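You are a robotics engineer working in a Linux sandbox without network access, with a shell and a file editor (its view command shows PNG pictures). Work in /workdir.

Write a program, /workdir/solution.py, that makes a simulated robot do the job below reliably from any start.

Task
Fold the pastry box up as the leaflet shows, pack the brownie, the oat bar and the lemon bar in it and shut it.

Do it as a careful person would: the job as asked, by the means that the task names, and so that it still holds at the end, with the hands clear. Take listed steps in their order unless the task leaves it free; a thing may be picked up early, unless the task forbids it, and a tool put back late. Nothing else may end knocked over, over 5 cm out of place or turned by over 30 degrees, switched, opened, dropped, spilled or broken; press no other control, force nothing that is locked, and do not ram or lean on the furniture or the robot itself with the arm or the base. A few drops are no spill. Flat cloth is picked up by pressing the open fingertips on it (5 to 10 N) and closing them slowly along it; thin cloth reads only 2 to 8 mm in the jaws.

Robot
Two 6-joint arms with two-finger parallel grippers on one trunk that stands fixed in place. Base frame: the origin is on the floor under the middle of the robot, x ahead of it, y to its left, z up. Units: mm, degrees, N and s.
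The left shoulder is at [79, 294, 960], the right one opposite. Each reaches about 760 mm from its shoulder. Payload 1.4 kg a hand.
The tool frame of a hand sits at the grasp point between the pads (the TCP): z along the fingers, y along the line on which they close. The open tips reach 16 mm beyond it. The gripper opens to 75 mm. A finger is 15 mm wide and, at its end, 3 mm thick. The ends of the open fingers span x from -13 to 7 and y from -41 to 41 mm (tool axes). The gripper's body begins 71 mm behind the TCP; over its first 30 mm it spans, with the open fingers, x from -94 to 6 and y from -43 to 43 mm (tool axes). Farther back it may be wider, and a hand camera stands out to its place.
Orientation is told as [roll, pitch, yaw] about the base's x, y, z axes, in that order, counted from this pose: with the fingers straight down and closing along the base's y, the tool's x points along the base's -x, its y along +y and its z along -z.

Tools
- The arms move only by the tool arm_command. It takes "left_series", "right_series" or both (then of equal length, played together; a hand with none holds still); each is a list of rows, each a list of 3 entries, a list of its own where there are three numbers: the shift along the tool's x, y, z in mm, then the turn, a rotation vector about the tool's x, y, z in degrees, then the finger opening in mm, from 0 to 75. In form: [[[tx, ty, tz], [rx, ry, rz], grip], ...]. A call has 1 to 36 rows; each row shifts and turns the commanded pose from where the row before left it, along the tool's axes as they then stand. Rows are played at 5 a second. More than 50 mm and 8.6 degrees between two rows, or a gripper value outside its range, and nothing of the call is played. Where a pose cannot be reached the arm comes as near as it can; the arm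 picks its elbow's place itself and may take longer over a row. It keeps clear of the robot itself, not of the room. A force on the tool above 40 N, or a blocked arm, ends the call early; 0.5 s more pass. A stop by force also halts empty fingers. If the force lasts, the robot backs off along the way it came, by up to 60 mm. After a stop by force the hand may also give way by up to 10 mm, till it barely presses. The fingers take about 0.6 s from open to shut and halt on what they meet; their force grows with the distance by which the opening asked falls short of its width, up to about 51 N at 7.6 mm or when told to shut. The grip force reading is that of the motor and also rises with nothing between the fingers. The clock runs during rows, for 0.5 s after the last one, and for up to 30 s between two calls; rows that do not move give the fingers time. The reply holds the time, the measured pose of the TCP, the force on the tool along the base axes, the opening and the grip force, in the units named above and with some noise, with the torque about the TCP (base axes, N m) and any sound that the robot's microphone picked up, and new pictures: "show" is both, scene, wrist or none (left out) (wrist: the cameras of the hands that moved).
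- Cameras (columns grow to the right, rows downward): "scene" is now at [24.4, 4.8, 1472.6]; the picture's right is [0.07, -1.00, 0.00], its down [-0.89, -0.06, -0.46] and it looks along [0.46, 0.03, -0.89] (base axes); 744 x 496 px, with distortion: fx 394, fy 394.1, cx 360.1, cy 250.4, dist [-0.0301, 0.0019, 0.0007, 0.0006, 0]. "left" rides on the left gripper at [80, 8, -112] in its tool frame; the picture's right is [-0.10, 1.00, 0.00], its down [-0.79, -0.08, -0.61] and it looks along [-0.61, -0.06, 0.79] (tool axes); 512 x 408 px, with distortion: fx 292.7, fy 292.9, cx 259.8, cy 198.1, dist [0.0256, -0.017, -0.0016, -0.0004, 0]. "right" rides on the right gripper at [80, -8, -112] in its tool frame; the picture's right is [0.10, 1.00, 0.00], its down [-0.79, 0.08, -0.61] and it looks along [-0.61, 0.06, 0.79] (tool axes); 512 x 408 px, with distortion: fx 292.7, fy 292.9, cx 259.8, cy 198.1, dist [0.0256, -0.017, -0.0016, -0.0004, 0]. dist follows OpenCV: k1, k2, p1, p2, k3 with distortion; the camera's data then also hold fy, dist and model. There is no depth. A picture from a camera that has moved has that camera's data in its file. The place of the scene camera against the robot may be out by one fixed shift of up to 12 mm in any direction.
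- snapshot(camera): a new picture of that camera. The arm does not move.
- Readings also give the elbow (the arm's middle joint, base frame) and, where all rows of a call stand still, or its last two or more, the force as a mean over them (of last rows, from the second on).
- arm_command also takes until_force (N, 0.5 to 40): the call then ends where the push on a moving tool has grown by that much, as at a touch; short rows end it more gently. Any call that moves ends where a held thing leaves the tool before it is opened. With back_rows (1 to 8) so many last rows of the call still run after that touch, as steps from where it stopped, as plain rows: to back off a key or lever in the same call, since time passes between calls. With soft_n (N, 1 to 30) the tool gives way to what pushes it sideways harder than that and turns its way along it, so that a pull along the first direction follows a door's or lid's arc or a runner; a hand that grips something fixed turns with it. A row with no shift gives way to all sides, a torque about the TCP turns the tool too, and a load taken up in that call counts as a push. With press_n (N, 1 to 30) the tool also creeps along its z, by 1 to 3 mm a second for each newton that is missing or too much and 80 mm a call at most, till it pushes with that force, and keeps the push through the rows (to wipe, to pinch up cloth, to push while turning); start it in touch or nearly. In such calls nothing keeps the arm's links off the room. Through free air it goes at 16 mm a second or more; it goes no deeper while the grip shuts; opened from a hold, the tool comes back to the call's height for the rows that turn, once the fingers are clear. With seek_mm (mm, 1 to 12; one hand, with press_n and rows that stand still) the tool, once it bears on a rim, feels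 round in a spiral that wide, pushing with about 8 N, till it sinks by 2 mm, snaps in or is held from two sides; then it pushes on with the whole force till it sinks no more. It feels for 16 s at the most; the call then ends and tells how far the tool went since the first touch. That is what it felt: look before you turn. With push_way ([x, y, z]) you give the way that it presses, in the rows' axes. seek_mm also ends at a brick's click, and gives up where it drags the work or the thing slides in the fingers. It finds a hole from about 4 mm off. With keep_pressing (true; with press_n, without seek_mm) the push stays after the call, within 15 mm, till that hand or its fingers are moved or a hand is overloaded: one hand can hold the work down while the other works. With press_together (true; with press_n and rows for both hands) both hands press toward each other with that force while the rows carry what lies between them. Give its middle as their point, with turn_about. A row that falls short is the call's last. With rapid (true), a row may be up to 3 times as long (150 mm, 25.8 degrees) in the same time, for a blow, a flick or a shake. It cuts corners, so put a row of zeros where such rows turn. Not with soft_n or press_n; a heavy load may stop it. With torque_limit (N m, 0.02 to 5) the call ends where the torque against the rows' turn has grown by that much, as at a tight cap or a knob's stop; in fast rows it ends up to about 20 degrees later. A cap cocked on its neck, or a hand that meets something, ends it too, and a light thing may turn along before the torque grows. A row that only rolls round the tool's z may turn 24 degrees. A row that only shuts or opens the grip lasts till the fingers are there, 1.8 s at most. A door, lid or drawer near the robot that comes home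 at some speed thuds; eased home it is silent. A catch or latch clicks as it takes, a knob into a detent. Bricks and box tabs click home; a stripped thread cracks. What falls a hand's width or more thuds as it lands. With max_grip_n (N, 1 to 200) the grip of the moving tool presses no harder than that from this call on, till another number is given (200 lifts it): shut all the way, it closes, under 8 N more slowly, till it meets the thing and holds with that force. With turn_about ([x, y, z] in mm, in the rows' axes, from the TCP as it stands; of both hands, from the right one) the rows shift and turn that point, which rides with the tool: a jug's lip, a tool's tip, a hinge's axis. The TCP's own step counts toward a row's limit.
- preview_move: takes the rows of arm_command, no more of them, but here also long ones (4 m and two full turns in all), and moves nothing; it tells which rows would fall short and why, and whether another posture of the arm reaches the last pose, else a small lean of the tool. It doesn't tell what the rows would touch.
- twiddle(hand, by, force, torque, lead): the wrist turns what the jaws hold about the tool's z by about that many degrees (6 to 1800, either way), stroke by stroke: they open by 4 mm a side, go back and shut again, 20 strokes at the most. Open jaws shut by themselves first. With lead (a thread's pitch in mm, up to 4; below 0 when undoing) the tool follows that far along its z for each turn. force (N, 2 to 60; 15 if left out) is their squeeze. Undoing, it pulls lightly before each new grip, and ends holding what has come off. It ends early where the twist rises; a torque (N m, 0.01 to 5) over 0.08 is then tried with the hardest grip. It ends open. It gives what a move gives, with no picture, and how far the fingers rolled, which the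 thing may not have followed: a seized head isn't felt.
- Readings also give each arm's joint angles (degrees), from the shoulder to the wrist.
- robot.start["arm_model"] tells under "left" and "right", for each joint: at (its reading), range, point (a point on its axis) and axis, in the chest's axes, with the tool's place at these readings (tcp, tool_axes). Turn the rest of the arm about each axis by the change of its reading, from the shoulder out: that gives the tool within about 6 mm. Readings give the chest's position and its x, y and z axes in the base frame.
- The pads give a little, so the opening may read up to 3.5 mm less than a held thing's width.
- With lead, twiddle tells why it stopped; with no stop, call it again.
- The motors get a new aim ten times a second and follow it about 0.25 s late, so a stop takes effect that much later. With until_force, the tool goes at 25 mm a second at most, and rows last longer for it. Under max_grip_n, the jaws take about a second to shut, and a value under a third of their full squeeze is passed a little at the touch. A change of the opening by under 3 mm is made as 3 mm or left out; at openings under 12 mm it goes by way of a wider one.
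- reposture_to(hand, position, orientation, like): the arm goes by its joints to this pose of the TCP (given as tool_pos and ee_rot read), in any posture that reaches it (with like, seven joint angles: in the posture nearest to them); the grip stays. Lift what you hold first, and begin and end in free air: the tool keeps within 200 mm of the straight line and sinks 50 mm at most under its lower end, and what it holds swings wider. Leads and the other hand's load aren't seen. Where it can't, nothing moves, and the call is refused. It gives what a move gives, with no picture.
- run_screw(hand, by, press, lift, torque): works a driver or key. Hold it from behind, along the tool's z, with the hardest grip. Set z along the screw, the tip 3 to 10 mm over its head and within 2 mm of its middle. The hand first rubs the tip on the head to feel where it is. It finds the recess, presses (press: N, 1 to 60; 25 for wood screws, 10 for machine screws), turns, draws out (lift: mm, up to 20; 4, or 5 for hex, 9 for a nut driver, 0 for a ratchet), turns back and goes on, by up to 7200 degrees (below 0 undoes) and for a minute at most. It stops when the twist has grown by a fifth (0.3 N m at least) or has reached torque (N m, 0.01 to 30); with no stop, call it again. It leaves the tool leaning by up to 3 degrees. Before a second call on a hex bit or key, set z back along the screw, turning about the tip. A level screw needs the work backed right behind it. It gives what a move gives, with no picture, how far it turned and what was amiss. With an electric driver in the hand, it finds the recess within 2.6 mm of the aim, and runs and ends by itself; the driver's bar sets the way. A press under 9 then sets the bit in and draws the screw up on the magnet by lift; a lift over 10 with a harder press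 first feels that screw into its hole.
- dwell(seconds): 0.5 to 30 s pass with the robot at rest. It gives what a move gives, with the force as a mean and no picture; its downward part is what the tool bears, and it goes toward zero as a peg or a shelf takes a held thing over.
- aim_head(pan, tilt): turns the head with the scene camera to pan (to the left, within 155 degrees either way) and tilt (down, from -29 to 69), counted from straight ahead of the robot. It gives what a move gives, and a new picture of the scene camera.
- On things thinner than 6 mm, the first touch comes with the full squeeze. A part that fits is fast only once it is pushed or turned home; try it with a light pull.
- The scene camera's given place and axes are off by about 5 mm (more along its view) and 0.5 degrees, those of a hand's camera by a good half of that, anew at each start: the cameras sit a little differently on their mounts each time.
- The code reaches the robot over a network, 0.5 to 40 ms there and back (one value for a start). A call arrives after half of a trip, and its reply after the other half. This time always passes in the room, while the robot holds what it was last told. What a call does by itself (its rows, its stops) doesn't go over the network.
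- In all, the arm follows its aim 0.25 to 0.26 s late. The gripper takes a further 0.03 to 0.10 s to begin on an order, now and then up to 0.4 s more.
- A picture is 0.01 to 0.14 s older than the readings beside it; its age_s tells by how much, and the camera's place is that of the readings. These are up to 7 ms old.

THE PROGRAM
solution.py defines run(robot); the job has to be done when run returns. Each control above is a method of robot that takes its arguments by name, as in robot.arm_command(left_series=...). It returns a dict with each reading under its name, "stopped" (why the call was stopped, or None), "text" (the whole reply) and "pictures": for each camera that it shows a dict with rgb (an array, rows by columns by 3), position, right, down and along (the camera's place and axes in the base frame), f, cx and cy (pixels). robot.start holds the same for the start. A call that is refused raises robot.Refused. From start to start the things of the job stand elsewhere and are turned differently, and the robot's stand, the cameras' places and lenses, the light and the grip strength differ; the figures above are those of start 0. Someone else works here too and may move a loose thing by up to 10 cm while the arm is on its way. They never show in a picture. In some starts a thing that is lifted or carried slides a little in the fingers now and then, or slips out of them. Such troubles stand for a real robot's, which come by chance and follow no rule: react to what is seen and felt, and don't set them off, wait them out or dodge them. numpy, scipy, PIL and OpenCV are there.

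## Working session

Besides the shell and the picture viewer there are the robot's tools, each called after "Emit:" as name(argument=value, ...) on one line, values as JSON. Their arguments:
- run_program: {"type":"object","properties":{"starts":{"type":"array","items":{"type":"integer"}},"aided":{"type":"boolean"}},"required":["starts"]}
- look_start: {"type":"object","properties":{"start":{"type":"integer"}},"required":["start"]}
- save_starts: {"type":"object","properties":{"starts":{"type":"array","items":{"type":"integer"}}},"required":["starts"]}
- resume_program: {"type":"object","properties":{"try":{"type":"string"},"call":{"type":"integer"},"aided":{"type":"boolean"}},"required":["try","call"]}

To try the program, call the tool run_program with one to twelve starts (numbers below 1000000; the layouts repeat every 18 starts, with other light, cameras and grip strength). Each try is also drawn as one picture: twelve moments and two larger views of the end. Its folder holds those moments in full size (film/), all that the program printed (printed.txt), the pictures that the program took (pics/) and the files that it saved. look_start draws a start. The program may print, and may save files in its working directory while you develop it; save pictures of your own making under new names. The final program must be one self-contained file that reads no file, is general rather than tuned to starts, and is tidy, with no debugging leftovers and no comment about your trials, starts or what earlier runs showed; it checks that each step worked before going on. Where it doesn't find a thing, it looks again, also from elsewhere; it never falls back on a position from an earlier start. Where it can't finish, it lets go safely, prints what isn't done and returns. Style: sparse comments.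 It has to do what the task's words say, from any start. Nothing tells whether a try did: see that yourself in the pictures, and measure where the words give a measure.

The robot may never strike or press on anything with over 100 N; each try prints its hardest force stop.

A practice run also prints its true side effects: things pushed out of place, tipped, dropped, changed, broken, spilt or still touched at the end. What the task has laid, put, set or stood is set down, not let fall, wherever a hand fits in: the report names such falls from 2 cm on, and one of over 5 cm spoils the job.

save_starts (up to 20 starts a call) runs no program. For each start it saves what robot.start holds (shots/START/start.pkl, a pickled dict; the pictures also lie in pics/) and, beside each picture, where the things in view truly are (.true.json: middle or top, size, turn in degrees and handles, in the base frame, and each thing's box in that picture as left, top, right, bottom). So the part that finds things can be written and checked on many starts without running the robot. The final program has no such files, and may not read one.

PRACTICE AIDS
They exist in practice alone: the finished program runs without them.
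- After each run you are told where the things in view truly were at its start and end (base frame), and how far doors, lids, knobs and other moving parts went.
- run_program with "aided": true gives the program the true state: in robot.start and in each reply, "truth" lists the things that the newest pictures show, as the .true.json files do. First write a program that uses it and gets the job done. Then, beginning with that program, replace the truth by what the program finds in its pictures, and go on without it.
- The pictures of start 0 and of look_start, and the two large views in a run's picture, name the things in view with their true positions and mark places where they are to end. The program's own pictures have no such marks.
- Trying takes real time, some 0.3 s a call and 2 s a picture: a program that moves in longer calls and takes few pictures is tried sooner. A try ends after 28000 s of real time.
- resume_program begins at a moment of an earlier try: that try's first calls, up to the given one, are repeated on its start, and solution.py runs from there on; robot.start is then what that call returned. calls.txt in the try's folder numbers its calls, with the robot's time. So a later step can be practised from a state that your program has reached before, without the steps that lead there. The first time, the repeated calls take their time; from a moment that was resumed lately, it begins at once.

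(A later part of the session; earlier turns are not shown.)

```bash
cd /workdir && cat src/d_view.py src/e_find.py
```

```text
# ---------------------------------------------------------------- pictures

class View:
    """A picture with its lens. T is the camera's pose, good to slop pixels; arms may hide things."""

    def __init__(self, picture):
        self.rgb = np.asarray(picture['rgb'])
        axes = np.array([picture['right'], picture['down'], picture['along']], float).T
        self.T = self.told = frame(picture['position'], Rotation.from_matrix(axes).as_matrix())
        self.K = np.array([[picture['f'], 0, picture['cx']],
                           [0, picture.get('fy', picture['f']), picture['cy']], [0, 0, 1]], float)
        self.D = np.array(picture.get('dist', np.zeros(5)), float)
        self.colour = cv2.GaussianBlur(self.rgb.astype(np.float32), (0, 0), 0.8) + 1
        self.red = np.ascontiguousarray(self.colour[..., 0])
        self.warm = self.red - self.colour[..., 2]
        self.tint = np.log(self.red / self.colour[..., 2])
        self.arms, self.read, self.slop = [], None, 1

    def pixels(self, P, T=None):
        Q = apply(inv(self.T if T is None else T), P)
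        depth = np.maximum(Q[..., 2], 1e-3)
        x, y = np.clip(Q[..., 0] / depth, -1.6, 1.6), np.clip(Q[..., 1] / depth, -1.6, 1.6)
        r = x * x + y * y
        k1, k2, p1, p2, k3 = self.D
        f = 1 + r * (k1 + r * (k2 + r * k3))
        u = x * f + 2 * p1 * x * y + p2 * (r + 2 * x * x)
        v = y * f + p1 * (r + 2 * y * y) + 2 * p2 * x * y
        return vec(self.K[0, 0] * u + self.K[0, 2], self.K[1, 1] * v + self.K[1, 2])

    def rays(self, uv, T=None):
        flat = cv2.undistortPoints(np.asarray(uv, float).reshape(-1, 1, 2), self.K, self.D).reshape(-1, 2)
        return unit(np.c_[flat, np.ones(len(flat))] @ (self.T if T is None else T)[:3, :3].T)

    def inside(self, uv, border=5):
        return ((uv > border) & (uv < np.array(self.rgb.shape[1::-1]) - 1 - border)).all(-1)

    def sees(self, P):
        """Which points lie in the picture and are not hidden by the robot."""
        eye = origin(self.T)
        hidden = CHEST.hides(eye, P, 10)
        for centres in self.arms:
            hidden = hidden | hidden_by(centres, eye, P)
        return self.inside(self.pixels(P)) & ~hidden


def hidden_by(centres, eye, P):
    radii = 1.05 * RADII + 4
    outside = norm(centres - eye) > radii + 15
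    c, radii = centres[outside] - eye, radii[outside]
    along = unit(P - eye) @ c.T
    return ((norm(c) ** 2 - along ** 2 < radii ** 2) & (along > 0) & (along < norm(P - eye)[..., None] + radii)).any(-1)


def sample(image, uv):
    flat = np.asarray(uv, np.float32).reshape(-1, 2)
    padded = np.resize(flat, (len(flat) // 1000 + 1, 1000, 2))
    values = cv2.remap(image, padded, None, cv2.INTER_LINEAR, borderMode=cv2.BORDER_REPLICATE)
    return values.reshape((-1,) + image.shape[2:])[:len(flat)].reshape(np.shape(uv)[:-1] + image.shape[2:])


class Plan:
    """The room at one height as the views show it from above; colours are logarithms."""
    CELL = 4.0

    def __init__(self, views, height=0):
        x, y = np.meshgrid(np.arange(-400, 1300, self.CELL), np.arange(-1000, 1300, self.CELL))
        self.points = vec(x, y, TABLE + height)
        self.seen, colour = np.zeros(x.shape, bool), np.ones(x.shape + (3,), np.float32)
        for view in views:
            new = ~self.seen & view.inside(view.pixels(self.points))
            new[new] = view.sees(self.points[new])
            colour[new] = sample(view.colour, view.pixels(self.points[new]))
            self.seen |= new
        self.shade = shade_of(colour)

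    def read(self, image, P):
        return sample(image.astype(np.float32), (P[..., :2] - self.points[0, 0, :2]) / self.CELL)


def shade_of(colour):
    """Brightness, red against blue and red against green."""
    red, green, blue = np.moveaxis(np.log(colour), -1, 0)
    return vec(red, red - blue, red - green)
# ---------------------------------------------------------------- finding the box

def find_box(views, angles, guess=None):
    """The box's pose, from laying its outline over the card's colour as seen from above."""
    plan = Plan(views)
    light, tint = plan.shade[..., 0], plan.shade[..., 1]
    near = plan.seen & (norm(plan.points - (400, 0, TABLE)) < 380) & (light > 3.9)
    grey, brown = np.percentile(tint[near], [25, 93])
    card = np.clip((tint - grey) / (brown - grey), 0, 1)
    card[light < np.median(light[near & (card > 0.8)]) - 0.9] = 0.2
    card = np.where(plan.seen, card - 0.35, 0).astype(np.float32)
    eye, half = origin(views[0].T), 115
    centre = vec(400, 0, TABLE) if guess is None else origin(guess)
    far = norm(plan.points - centre)[half:-half, half:-half] > (450 if guess is None else 180)
    peaks = []
    for yaw in np.arange(0, 360, 3) if guess is None else yaw_of(guess) + np.arange(-45, 46, 3):
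        shape = np.zeros((2 * half + 1,) * 2, np.uint8)
        for name, T in unfold(angles).items():
            P = apply(on_table(*centre[:2], yaw) @ T, PANELS[name].outline)
            P = eye + (P - eye) * (TABLE - eye[2]) / (P[:, 2:] - eye[2])
            cv2.fillPoly(shape, [np.round((P - centre)[:, :2] / plan.CELL + half).astype(np.int32)], 1)
        ring = cv2.dilate(shape, np.ones((13, 13), np.uint8)) - shape
        score = cv2.matchTemplate(card, (shape / shape.sum() - ring / ring.sum()).astype(np.float32), cv2.TM_CCORR)
        score[far] = -1
        _, peak, _, (i, j) = cv2.minMaxLoc(score)
        peaks.append((peak, *plan.points[j + half, i + half, :2], yaw))
    fits = []
    while peaks and len(fits) < 4:
        _, x, y, yaw = max(peaks)
        fits.append(fit_box(views[:1], on_table(x, y, yaw), angles, reaches=(12, 8, 4, 3)))
        peaks = [peak for peak in peaks if abs(wrap(peak[3] - yaw)) > 20]
    return max(fits, key=lambda fit: fit[2] - 0.3 * fit[3])[0]


class Match:
    """Where the box's outline (and the lines on its lying panels) show within reach pixels of where they are expected.

    T is the camera's pose in the box frame.
    """

    def __init__(self, view, T, angles, reach, lines=False, names=NAMES):
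        self.view, self.expected, self.parts = view, 0, []
        self.steps = np.arange(-reach, reach + 0.01, 0.5)
        for marks, panels in (EDGES, names), (LINES, lying(angles) if lines else ()):
            pick = np.flatnonzero(np.isin(marks.panel, [NAMES.index(n) for n in panels]))
            P, out, normal = marks.placed(angles, pick)
            seen = view.sees(apply(view.T @ inv(T), P)) & view.inside(view.pixels(P, T), 6)
            if seen.sum() > 2:
                self.add(marks, T, angles, pick[seen], P[seen], out[seen], normal[seen])

    def add(self, marks, T, angles, pick, P, out, normal):
        view = self.view
        uv = view.pixels(P, T)
        along = view.pixels(P + np.cross(normal, out), T) - uv
        n = unit(along[:, ::-1] * (1, -1) + 1e-9)
        scale = ((view.pixels(P + out, T) - uv) * n).sum(1)
        n *= np.where(scale < 0, -1, 1)[:, None]
        lift = np.full(len(P), CARD / 2)
        if marks is EDGES:
            lift *= np.sign(((view.pixels(P + normal, T) - uv) * n).sum(1))
        uv = view.pixels(P + lift[:, None] * normal, T)
        if marks is EDGES:
            def covered(d):
                return np.isfinite(card_distance(origin(T), view.rays(uv + d * n, T), angles))

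            keep = ~covered(1.5) & ~covered(4) & ~covered(8) & covered(-3)
            pick, lift, uv, n, along = (a[keep] for a in (pick, lift, uv, n, along))
            self.expected += len(pick)
            gain, least = self.edge_gain(uv, n), 0.2
        else:
            bare = card_distance(origin(T), unit(P - origin(T)), angles) > norm(P - origin(T)) - 6
            gain, least = self.line_gain(uv, n, np.maximum(2.5, 4 * abs(scale))[:, None]) * bare[:, None], 0.025
        k, i = gain.argmax(1), np.arange(len(pick))
        ok = (gain[i, k] > least) & (k > 0) & (k < len(self.steps) - 1)
        k = np.clip(k, 1, len(self.steps) - 2)
        a, b, c = gain[i, k - 1], gain[i, k], gain[i, k + 1]
        found = uv + n * (self.steps[k] + 0.25 * (a - c) / np.minimum(a - 2 * b + c, -1e-6))[:, None]
        weight = np.sqrt(np.minimum(norm(along) / 0.5, 1)) * (1 if marks is EDGES else 0.5)
        self.parts.append((marks, pick[ok], lift[ok], found[ok], n[ok] * weight[ok, None]))

    def profile(self, image, uv, n, offset):
        return sample(image, uv[:, None] + (self.steps + offset)[..., None] * n[:, None])

    def edge_gain(self, uv, n):
        (warm_in, warm_out), (red_in, red_out), (tint_in, tint_out) = (
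            [self.profile(image, uv, n, s * d) for s in (-1, 1)]
            for image, d in ((self.view.warm, 1), (self.view.red, 3), (self.view.tint, 3)))
        return (warm_in - warm_out) / (0.35 * red_in + 8) * (red_out > 0.3 * red_in) * (tint_in - tint_out > 0.22)

    def line_gain(self, uv, n, width):
        left, a, b, c, right = (self.profile(self.view.red, uv, n, d * width) for d in (-1, -0.25, 0, 0.25, 1))
        tint = np.minimum(*(self.profile(self.view.tint, uv, n, d * width) for d in (-1, 1)))
        on_card = tint > np.median(sample(self.view.tint, uv)) - 0.2
        return ((left + right) / 2 - (a + b + c) / 3) / (np.minimum(left, right) + 1) * on_card

    def errors(self, T, angles):
        errors = [np.zeros(0)]
        for marks, pick, lift, found, n in self.parts:
            P, _, normal = marks.placed(angles, pick)
            errors.append(((self.view.pixels(P + lift[:, None] * normal, T) - found) * n).sum(1))
        return np.concatenate(errors)


def fit_box(views, box, angles, loose=None, spread=(30, 30, 10), reaches=(8, 5, 3, 3)):
    """Fits the box's place and the loose angles (name: how far off it may be) to the views.

    Gives the pose, the angles, and how many of the outline's points agree and were to be seen.
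    """
    loose = loose or {}

    def state(x):
        changed = {name: angles.get(name, 0) + d for name, d in zip(loose, x[3:])}
        return move(x[0], x[1], 0) @ box @ turn(Z, x[2]), {**angles, **changed}

    def errors(x):
        pose, folds = state(x)
        return np.concatenate([m.errors(inv(pose) @ m.view.T, folds) / m.view.slop for m in matches])

    x = np.zeros(3 + len(loose))
    for reach in reaches:
        pose, folds = state(x)
        matches = [Match(v, inv(pose) @ v.T, folds, reach * v.slop) for v in views]
        x = solve(errors, np.r_[spread, list(loose.values())], reach / 4, x)
    return *state(x), int((abs(errors(x)) < 1.3).sum()), sum(m.expected for m in matches)


def best_angles(views, box, angles, name, spread):
    """Sets one angle to what the views bear out most, within twice its spread."""
    def support(change):
        folds = {**angles, name: angles.get(name, 0) + change}
        matches = [Match(v, inv(box) @ v.T, folds, 4 * v.slop, names=with_children([name])) for v in views]
        errors = np.concatenate([m.errors(inv(box) @ m.view.T, folds) / m.view.slop for m in matches])
        return np.exp(-(errors / 2.5) ** 2).sum() - 0.3 * sum(m.expected for m in matches) - 3 * (change / spread) ** 2

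    return {**angles, name: angles.get(name, 0) + max(np.arange(-2 * spread, 2 * spread + 1, 4), key=support)}


def locate_camera(view, T, angles, reaches=(28, 28, 14, 7, 3)):
    """The camera's pose over the box from the guess T, the whitening matrix of its error, and the number of points used."""
    x, firm = np.zeros(6), lying(angles).union(WALLS if locked(angles) else ())
    for reach in reaches:
        match = Match(view, T @ nudge(x), angles, reach, True, firm)
        x = solve(lambda y: match.errors(T @ nudge(y), angles), [12] * 3 + [4] * 3, reach / 4, x)
    T = T @ nudge(x)
    e = match.errors(T, angles)
    J = np.array([(match.errors(T @ nudge(d), angles) - e) / 1e-3 for d in np.eye(6) * 1e-3]).T[abs(e) < 0.7]
    cover = np.linalg.inv(J.T @ J / 0.8 ** 2 + 1e-4 * np.eye(6))
    if view.read is not None:
        cover += np.diag([0.45 ** 2] * 3 + [0.12 ** 2] * 3)
    return T, np.linalg.inv(np.linalg.cholesky(cover)), len(J)


# ---------------------------------------------------------------- finding the other things

def near_to(shade, wanted, tolerance):
    return np.exp(-0.5 * (((shade - wanted) / tolerance) ** 2).sum(-1) ** 2)


def find_table(plan, box):
    """The table's frame and the shade of its top."""
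    P = apply(inv(box), plan.points)
    beside = np.maximum(abs(P[..., 0]) - 147, abs(P[..., 1] - 85) - 297)
    close = plan.seen & (beside > -20) & (beside < 60)
    ring = plan.shade[close]
    grey = ring[near_to(ring[::5, None], ring[::5], (0.15, 0.03, 0.02)).sum(1).argmax() * 5]
    shade = cv2.GaussianBlur(plan.shade, (0, 0), 1)
    even = (np.hypot(*np.gradient(shade[..., 0])) < 0.022) & (near_to(shade, grey, (0.32, 0.05, 0.035)) > 0.4)
    _, parts = cv2.connectedComponents(cv2.erode((even & plan.seen).astype(np.uint8), None), connectivity=4)
    top = cv2.dilate((np.isin(parts, parts[close]) & (parts > 0)).astype(np.float32), None, iterations=3)
    known = cv2.erode((plan.seen & (beside > 0)).astype(np.float32), None, iterations=3)
    top, other = cv2.blur(top, (3, 3)), cv2.blur(known * (1 - top), (3, 3))
    w, d = TABLE_SIZE
    corners = np.array([(-w / 2, 0), (w / 2, 0), (w / 2, d), (-w / 2, d)])
    rim = Marks([('base', a, b) for a, b in zip(corners, np.roll(corners, -1, 0))], 25).local[..., :3]
    area = lattice(np.arange(-w / 2 + 40, w / 2, 85), np.arange(40, d, 88))

    def score(x, band=9):
        T = on_table(*x.T)
        inner, outer = (apply(T, rim[:, 0] + s * band * rim[:, 1]) for s in (-1, 1))
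        edges = plan.read(top, inner) * (plan.read(other, outer) - plan.read(top, outer))
        return edges.sum(1) + plan.read(top, apply(T, area)).sum(1)

    found = []
    for yaw in yaw_of(box) - 90 + np.arange(-48, 49, 3):
        x = apply(on_table(*origin(box)[:2], yaw), lattice(np.arange(-300, 300, 20), np.arange(-380, -40, 20)))
        x[:, 2] = yaw
        scores = score(x, 18)
        found.append((scores.max(), *x[scores.argmax()]))
    return on_table(*search(score, max(found)[1:], (12, 12, 2), 150)[0]), grey


def find_leaflet(plan, eye, table, grey):
    """The frame at the middle of the leaflet's foot."""
    d = plan.shade - grey
    white = np.clip((d[..., 0] - 0.25) / 0.2, 0, 1) * (d[..., 1] < 0.2)
    worth = np.where(plan.seen, white - 0.5, 0)
    x, y, _ = lattice(np.arange(-236, 237, 8), np.arange(-28, 150, 8)).T
    depth = np.minimum(LEAFLET_SIZE[0] / 2 - abs(x), y)
    x, y, sign = (a[depth < 30] for a in (x, y, np.sign(depth)))
    face = apply(turn(X, 90 - LEAFLET_LEAN), vec(x, y, 0))

    def pose(x):
        return table @ move(x[..., 0], x[..., 1], 0) @ turn(Z, x[..., 2])

    def score(x):
        P = apply(pose(x), face)
        return plan.read(worth, eye + (P - eye) * (TABLE - eye[2]) / (P[..., 2:] - eye[2])) @ sign

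    return pose(search(score, vec(0, 420, 0), (70, 45, 9), 400, 14)[0])


CAKE_SHADES = {'brownie': ((-0.6, 0.36, 0.25), (0.45, 0.22, 0.13)), 'oat bar': ((0.35, 1.1, 0.4), (0.55, 0.38, 0.15)),
               'lemon bar': ((0.6, 0.55, 0.1), (0.45, 0.28, 0.055))}


def find_cake(views, name, grey, allowed, floor=0):
    """The pose of a cake's foot and how well its colour fills that place; allowed tells where it may lie."""
    size = CAKES[name]
    plan = Plan(views, floor + 0.7 * size[2])
    like = near_to(plan.shade - grey, *CAKE_SHADES[name]) * plan.seen * allowed(plan.points)
    blob = cv2.blur(like, (9, 9)) - 0.7 * cv2.blur(like, (31, 31))
    centre = plan.points[np.unravel_index(blob.argmax(), blob.shape)]
    view = max(views, key=lambda v: v.sees(centre + lattice((-35, 0, 35), (-35, 0, 35))).sum())
    P = centre + lattice(np.arange(-80, 81, 2.5), np.arange(-80, 81, 2.5))
    P = P[view.sees(P)]
    worth = likeness(view, P, name, grey) - 0.3

    def inside(x):
        block = inv(on_table(*x.T, floor + size[2] / 2))
        start = apply(block, origin(view.T))[:, None]
        way = apply(block, P) - start + 1e-9
        a, b = (-size / 2 - start) / way, (size / 2 - start) / way
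        return np.clip((np.maximum(a, b).min(-1) - np.minimum(a, b).max(-1)) * norm(way) / 4 + 0.5, 0, 1)

    x, _ = search(lambda x: inside(x) @ worth, vec(*centre[:2], 0), (8, 8, 50), 60, 12)
    filled = inside(x[None])[0] @ (worth + 0.3) * 2.5 ** 2 / (size[0] * size[1])
    return on_table(*x, floor), filled


def likeness(view, P, name, grey):
    return near_to(shade_of(sample(view.colour, view.pixels(P))) - grey, *CAKE_SHADES[name])
```

```bash
cd /workdir && cat src/f_rig.py
```

```text
# ---------------------------------------------------------------- moving the robot

class Stopped(Failed):
    pass


class Slipped(Failed):
    pass


def read_pose(reading, side):
    R = Rotation.from_euler('xyz', reading[side + '_ee_rot'], degrees=True).as_matrix()
    return frame(reading[side + '_tool_pos'], R) @ DOWN


class Hand:
    """Keeps an arm's aim and translates between true and read poses."""
    # Unknowns: joint offsets, joint give under weight, the arm's base, the camera's mount.
    USUAL = np.array([0] * 6 + [0.03, 0.12, 0.32, 0.05] + [0, 0, 0, 0.15, -0.5] + [0] * 6, float)
    SPREAD = np.array([1, 1, 1, 2.5, 2.5, 2.5] + [0.05, 0.12, 0.12, 0.15] + [14, 12, 5, 0.4, 0.5] + [3, 3, 5, 0.3, 0.3, 0.3])

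    def __init__(self, side, reading):
        self.side = side
        self.command = read_pose(reading, side)
        self.lens = inv(self.command) @ View(reading['pictures'][side]).told
        self.grip = float(np.clip(reading[side + '_opening'], 0, 75))
        self.shots, self.tips = [], []
        self.adopt(np.zeros(len(self.SPREAD)))

    def adopt(self, errors):
        self.errors = errors
        x = errors + self.USUAL
        root = frame(shoulder_of(self.side))
        self.offset, self.flex = x[:6], np.r_[0, x[6:10], 0]
        self.base = root @ nudge(np.r_[x[10:15], 0]) @ inv(root)
        self.mount = self.lens @ nudge(x[15:])

    def bend(self, q):
        return self.offset + self.flex * gravity_levers(self.side, q)

    def joints(self, T):
        return joints_for(self.side, inv(self.base) @ T)

    def pose(self, q):
        return self.base @ skeleton(self.side, q)[0]

    def true(self, read):
        q = joints_for(self.side, read)
        return self.pose(q + self.bend(q))

    def as_read(self, T):
        q = self.joints(T)
        if (q[..., 2] < FORE_BEND + 3).any():
            raise Failed(f'the {self.side} hand cannot reach that far')
        return skeleton(self.side, q - self.bend(q - self.bend(q)))[0]

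    def leaning(self, T, force, point):
        """The aim at which the soft joints hold the tool at T while its point presses with that force."""
        def place(q):
            return origin(self.pose(q) @ frame(point))

        q = self.joints(T)
        torque = vec(*(((place(q + d) - place(q)) * force).sum(-1) for d in np.eye(6) * 0.01)) / math.radians(10)
        self.as_read(T)
        return self.pose(q + JOINT_GIVE * torque)

    def spheres(self, T, opening):
        return apply(self.base, arm_spheres(self.side, self.joints(T), opening))

    @property
    def aim(self):
        return self.true(self.command)


class Rig:
    def __init__(self, robot):
        self.robot, self.reading = robot, robot.start
        self.hands = {side: Hand(side, robot.start) for side in SIDE}
        self.head_shift, self.head_error = np.eye(4), np.eye(4)
        self.heard = ''

    def pose(self, side):
        return self.hands[side].true(read_pose(self.reading, side))

    def opening(self, side):
        return self.reading[side + '_opening']

    def squeeze(self, side):
        return self.reading[side + '_gripper_force']

    def spheres(self, side):
        return self.hands[side].spheres(self.pose(side), self.opening(side))

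    def play(self, paths, grips=None, carrying=False, **options):
        """Plays true poses, one a row; a grip is one number or one a row. Short lists stay at their last entry."""
        paths = {side: join(path) for side, path in paths.items()}
        grips = {side: np.atleast_1d((grips or {}).get(side, hand.grip)).clip(0, 75) for side, hand in self.hands.items()}
        count = max(len(a) for a in (*paths.values(), *grips.values()))

        def filled(a):
            return a[np.arange(count).clip(0, len(a) - 1)]

        aims = {side: filled(paths.get(side, join(hand.aim))) for side, hand in self.hands.items()}
        grips = {side: filled(grips[side]) for side in SIDE}
        if arm_gap(*(self.hands[side].spheres(aims[side], grips[side]) for side in SIDE)).min() < -3:
            raise Failed('the arms would meet')
        commands = {side: self.hands[side].as_read(aims[side]) for side in SIDE}
        sides, done = list(paths), 0
        for _ in range(count + 3):
            done = self.play_some(sides, commands, grips, done, options)
            why = self.reading['stopped']
            if why:
                self.forget_aims(paths)
                if 'left the tool' not in why:
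                    raise Stopped(why)
                if carrying:
                    raise Slipped(why)
                sides, done = list(SIDE), min(done, count - 1)
            if done >= count:
                return

    def play_some(self, sides, commands, grips, first, options):
        """Sends one call's worth of rows from first on, and tells with which row to go on."""
        series, source = {side: [] for side in sides}, []
        last = {side: self.hands[side].command for side in sides}
        for i in range(first, len(commands[sides[0]])):
            parts = max(steps_between(last[side], commands[side][i], 49, 8.5) for side in sides)
            if source and len(source) + parts > 36:
                break
            for side in sides:
                way = blend(last[side], commands[side][i], np.arange(parts + 1) / parts)
                series[side] += [[list(d[:3]), list(d[3:]), float(grips[side][i])] for d in twist(inv(way[:-1]) @ way[1:])]
                last[side] = commands[side][i]
            source += [i] * parts
        self.reading = self.robot.arm_command(**{side + '_series': series[side] for side in sides}, **options)
        self.heard += self.reading.get('heard') or ''
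        row = re.search(r'row (\d+)', self.reading['stopped'] or '')
        i = source[min(int(row[1]), len(source)) - 1] if row else source[-1]
        for side in sides:
            self.hands[side].command, self.hands[side].grip = commands[side][i], float(grips[side][i])
        return i + 1

    def forget_aims(self, moved):
        """A stop sets both aims to where the hands are; those that were moving get theirs anew."""
        for side, hand in self.hands.items():
            hand.command = read_pose(self.reading, side)
        for side in moved:
            with contextlib.suppress(Failed):
                self.reposture(side)

    def reposture(self, side):
        command = self.hands[side].command
        orientation = Rotation.from_matrix((command @ DOWN)[:3, :3]).as_euler('xyz', degrees=True)
        try:
            self.reading = self.robot.reposture_to(hand=side, position=list(origin(command)), orientation=list(orientation),
                                                   like=self.reading[side + '_joint angles'])
            why = self.reading['stopped']
        except self.robot.Refused as refusal:
            why = refusal
        if why:
            self.forget_aims(())
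            raise Failed(f'the {side} hand is held back: {why}')

    def go(self, side, path, grip=None, force=None, point=TIP, **options):
        """Moves one hand; force is what its point is to press with."""
        path = path if force is None else self.hands[side].leaning(path, force, point)
        self.play({side: path}, None if grip is None else {side: grip}, **options)

    def set_grip(self, side, opening, rows=3, **options):
        self.go(side, self.hands[side].aim, [opening] * rows, **options)

    def wait(self, seconds):
        self.reading = self.robot.dwell(seconds=seconds)
        self.heard += self.reading.get('heard') or ''

    def settle(self, side):
        """In free air: brings a hand that was held back onto its aim."""
        distance, angle = apart(self.hands[side].command, read_pose(self.reading, side))
        if distance > 6 or angle > 2:
            self.reposture(side)

    def view(self, camera):
        view = View(self.reading['pictures'][camera])
        view.arms = [self.spheres(side) for side in SIDE]
        if camera == 'scene':
            view.T = self.head_shift @ view.told @ self.head_error
        else:
            view.read, view.slop = read_pose(self.reading, camera), 2.5
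            view.T = self.pose(camera) @ self.hands[camera].mount
        return view

    def look(self, camera):
        self.reading = {**self.reading, 'pictures': self.robot.snapshot(camera=camera)['pictures']}
        return self.view(camera)

    def turn_head(self, pan, tilt):
        self.reading = self.robot.aim_head(pan=pan, tilt=tilt)
        return self.view('scene')


# ---------------------------------------------------------------- keeping clear
# A margin is zero where something gets too tight; it counts about one for each millimetre to spare.

ROOMY = 25
ARMS_APART = 35


class Mover(Rig):
    """Knows where things stand and moves the hands round them."""

    def __init__(self, robot):
        super().__init__(robot)
        self.table, self.blocks, self.cakes, self.box, self.angles = np.eye(4), [], {}, None, {}
        self.packed, self.studied, self.load = {}, {}, None
        self.busy = {}  # hands at work, each with the pose that it has to go back to before it lets go, if any

    def all_cakes(self):
        return {**self.cakes, **{name: self.box @ T for name, T in self.packed.items()}}

    def room_gap(self, P, radii):
        return np.min([(block.distance(P) - radii).min(-1) for block in self.blocks] + [np.full(P.shape[:-2], 999)], 0)

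    def inland(self, P):
        return apply(inv(self.table), P)[..., 1]

    def cake_gap(self, P, radii, but=None):
        cakes = self.all_cakes() if but else self.cakes
        gaps = [(cake_block(name, T).distance(P) - radii).min(-1) for name, T in cakes.items() if name != but]
        return np.min(gaps + [np.full(P.shape[:-2], 999)], 0)

    def margin(self, side, T, opening=0, box=None, angles=None, touch=(), other=None, tips=False):
        """How much room an arm has. Its fingers may meet the panels or the cake in touch, its very tips all panels."""
        hand = self.hands[side]
        q = hand.joints(T)
        read = q - hand.bend(q)
        panels = {} if box is None else {name: box @ pose for name, pose in unfold(angles).items()
                                         if (apply(pose, PANELS[name].outline)[..., 2] > 8).any() or (origin(box)[..., 2] > TABLE + 5).any()}
        shape = np.broadcast_shapes(q.shape[:-1], np.shape(opening), *(p.shape[:-2] for p in panels.values()),
                                    () if other is None else other.shape[:-2])
        margin = np.broadcast_to(3 * (slack(read) - 2), shape).copy()
        ok = margin > -20
        margin[~ok] -= 60

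        def each(a, axes):
            return np.broadcast_to(a, shape + np.shape(a)[np.ndim(a) - axes:])[ok]

        if not ok.any():
            return margin
        S = apply(hand.base, arm_spheres(side, each(q, 1), each(opening, 0)))
        believed = arm_spheres(side, each(read, 1), each(opening, 0))
        cake = next((name for name in touch if name in CAKES), None)
        first = 0 if tips else TIPS
        gaps = [margin[ok], self.room_gap(S, RADII) - 8, 2 * self.cake_gap(S, RADII, cake) - 4,
                3 * (S[:, FINGERS:, 2] - RADII[FINGERS:] - TABLE - CARD).min(1)]
        if tips:
            gaps.append(1.5 * (S[:, :FINGERS, 2] - RADII[:FINGERS] - TABLE - CARD).min(1))
        elif not cake:
            gaps.append(np.where(S[:, :2, 2] < TABLE + 9, self.inland(S[:, :2]) - 6, 999).min(1))
        for block, P, spare in ((CHEST, S, 3), (CHEST, believed, 11), (NECK, believed, 15), (SHOULDERS[side], believed, 15)):
            gaps.append(2 * ((block.distance(P[:, :-3]) - RADII[:-3]).min(1) - spare))
        for name, pose in panels.items():
            start = FINGERS if name in touch else first
            block = Block(each(pose, 2), PANELS[name].low, PANELS[name].high)
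            gaps.append(3 * (block.distance(S[:, start:-4]) - RADII[start:-4]).min(1))
        if other is not None:
            gaps.append(arm_gap(S, each(other, 2)) - ARMS_APART)
        margin[ok] = np.min(gaps, 0)
        return margin

    def free_margin(self, side, T, opening):
        margin = self.margin(side, T, opening, self.box, self.angles, self.load[1:2] if self.load else (), self.spheres(OTHER[side]), True)
        return np.minimum(margin, self.load_margin(T)) if self.load else margin

    def find_way(self, start, goal, margin, travel, spread, bias=0):
        """A path of numbers from start to goal that keeps its margin, with the margin at each point.

        travel tells how many millimetres a step in the numbers comes to.
        """
        ends = margin(np.array([start, goal]))
        length = travel(goal - start)

        def ways(x, count):
            t = np.linspace(0, 1, count)[:, None]
            bumps = np.stack([np.interp(t, (0, 0.25, 0.75, 1), k) for k in ((0, 1, 0, 0), (0, 0, 1, 0))])
            return start + t * (goal - start) + (x.reshape(len(x), 2, 1, -1) * bumps).sum(1)

        def lack(way):
            gone = np.cumsum(travel(np.diff(way, axis=1, prepend=way[:, :1])), 1)
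            left = gone[:, -1:] - gone
            wanted = np.minimum(ROOMY, np.minimum(ends[0] - 2 + 0.3 * gone, ends[1] - 2 + 0.3 * left))
            return np.maximum(wanted - margin(way), 0), gone[:, -1]

        def score(x):
            short, gone = lack(ways(x, count))
            return -short.max(1) - short.mean(1) - (gone - length) / 100

        best, dense = np.zeros(2 * len(start)), int(length / 8) + 30
        for count, wide in ((int(length / 30) + 12, 0.6), (int(length / 15) + 20, 1.5), (dense, 1)):
            if lack(ways(best[None], dense))[0].max() < (3 if wide < 1 else 12):
                break
            centre = np.tile(bias * np.ones(len(start)), 2) if wide != 1 else best
            best, _ = search(score, centre, np.tile(spread, 2) * wide, 100, 14, enough=-3)
        way = ways(best[None], dense)[0]
        margins = margin(way)
        if margins.min() < min(0, ends.min() - 6):
            raise Failed('found no free way')
        return way, margins

    def paced(self, way, margins, travel, fastest=45):
        """Picks rows from a dense path: short ones where it is tight."""
        tight = np.min([np.pad(margins, 3, 'edge')[i:i + len(margins)] for i in range(7)], 0)
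        clock = np.cumsum(travel(np.diff(way, axis=0, prepend=way[:1])) / np.clip(1.4 * tight, 10, fastest) + 1e-6)
        ticks = np.linspace(0, clock[-1], math.ceil(clock[-1]) + 1)[1:]
        return np.array([np.interp(ticks, clock, column) for column in way.T]).T

    def fly(self, side, T, opening=None):
        """Takes a free hand to T."""
        hand = self.hands[side]
        opening = hand.grip if opening is None else opening
        widest = max(opening, self.opening(side))

        def travel(dq):
            return norm(dq * (8, 6, 7, 5, 4.5, 5))

        way, margins = self.find_way(hand.joints(hand.aim), hand.joints(T), lambda q: self.free_margin(side, hand.pose(q), widest),
                                     travel, vec(14, 14, 16, 22, 14, 20), vec(0, -4, -5, 9, 0, 0))
        path = join(hand.pose(self.paced(way, margins, travel)), T, T)
        early = hand.grip if opening < hand.grip else opening
        self.go(side, path, [early] * max(len(path) - 4, 0) + [opening], carrying=bool(self.load))
        self.settle(side)

    def withdraw(self, side, distance, opening=None):
        """Draws a hand back along its fingers, as far as it reaches."""
        hand = self.hands[side]
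        way = back_off(hand.aim, np.linspace(0, distance, int(distance / 12) + 2))
        q = hand.joints(way)
        reached = np.cumprod(slack(q - hand.bend(q)) > 0.5).sum()
        self.go(side, way[:max(reached, 1)], opening)
        self.busy.pop(side, None)

    def stand_aside(self, side, points=None, avoid=None, card=None):
        """Parks a free hand where it hides none of the points, away from the arm's spheres in avoid and the points in card."""
        hand = self.hands[side]
        bearing, radius, height, pitch = combinations(np.arange(-80, 71, 10), (150, 210, 280), (190, 250, 330), (0, 25)).T
        tips = shoulder_of(side) * (1, 1, 0) + vec(radius * cosd(bearing), radius * sind(bearing), TABLE + height)
        T = join(hand.aim, tip_at(tips, bearing, pitch))
        S = hand.spheres(T, 30)
        cost = 3 * np.maximum(ROOMY + 5 - self.free_margin(side, T, 30), 0) + norm(S - S[0]).mean(1) / 40
        cost[0] -= 8
        if avoid is not None:
            cost += 2 * np.maximum(ARMS_APART + 45 - arm_gap(S[:, None], avoid.reshape(-1, len(RADII), 3)).min(1), 0)
        if card is not None:
            cost += 2 * np.maximum(40 - (norm(S[:, :, None] - card[::3]).min(-1) - RADII).min(-1), 0)
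        if points is not None:
            cost += [100 * hidden_by(centres, origin(self.eye), points).mean() for centres in S]
        if cost.argmin():
            self.fly(side, T[cost.argmin()], 0)
```

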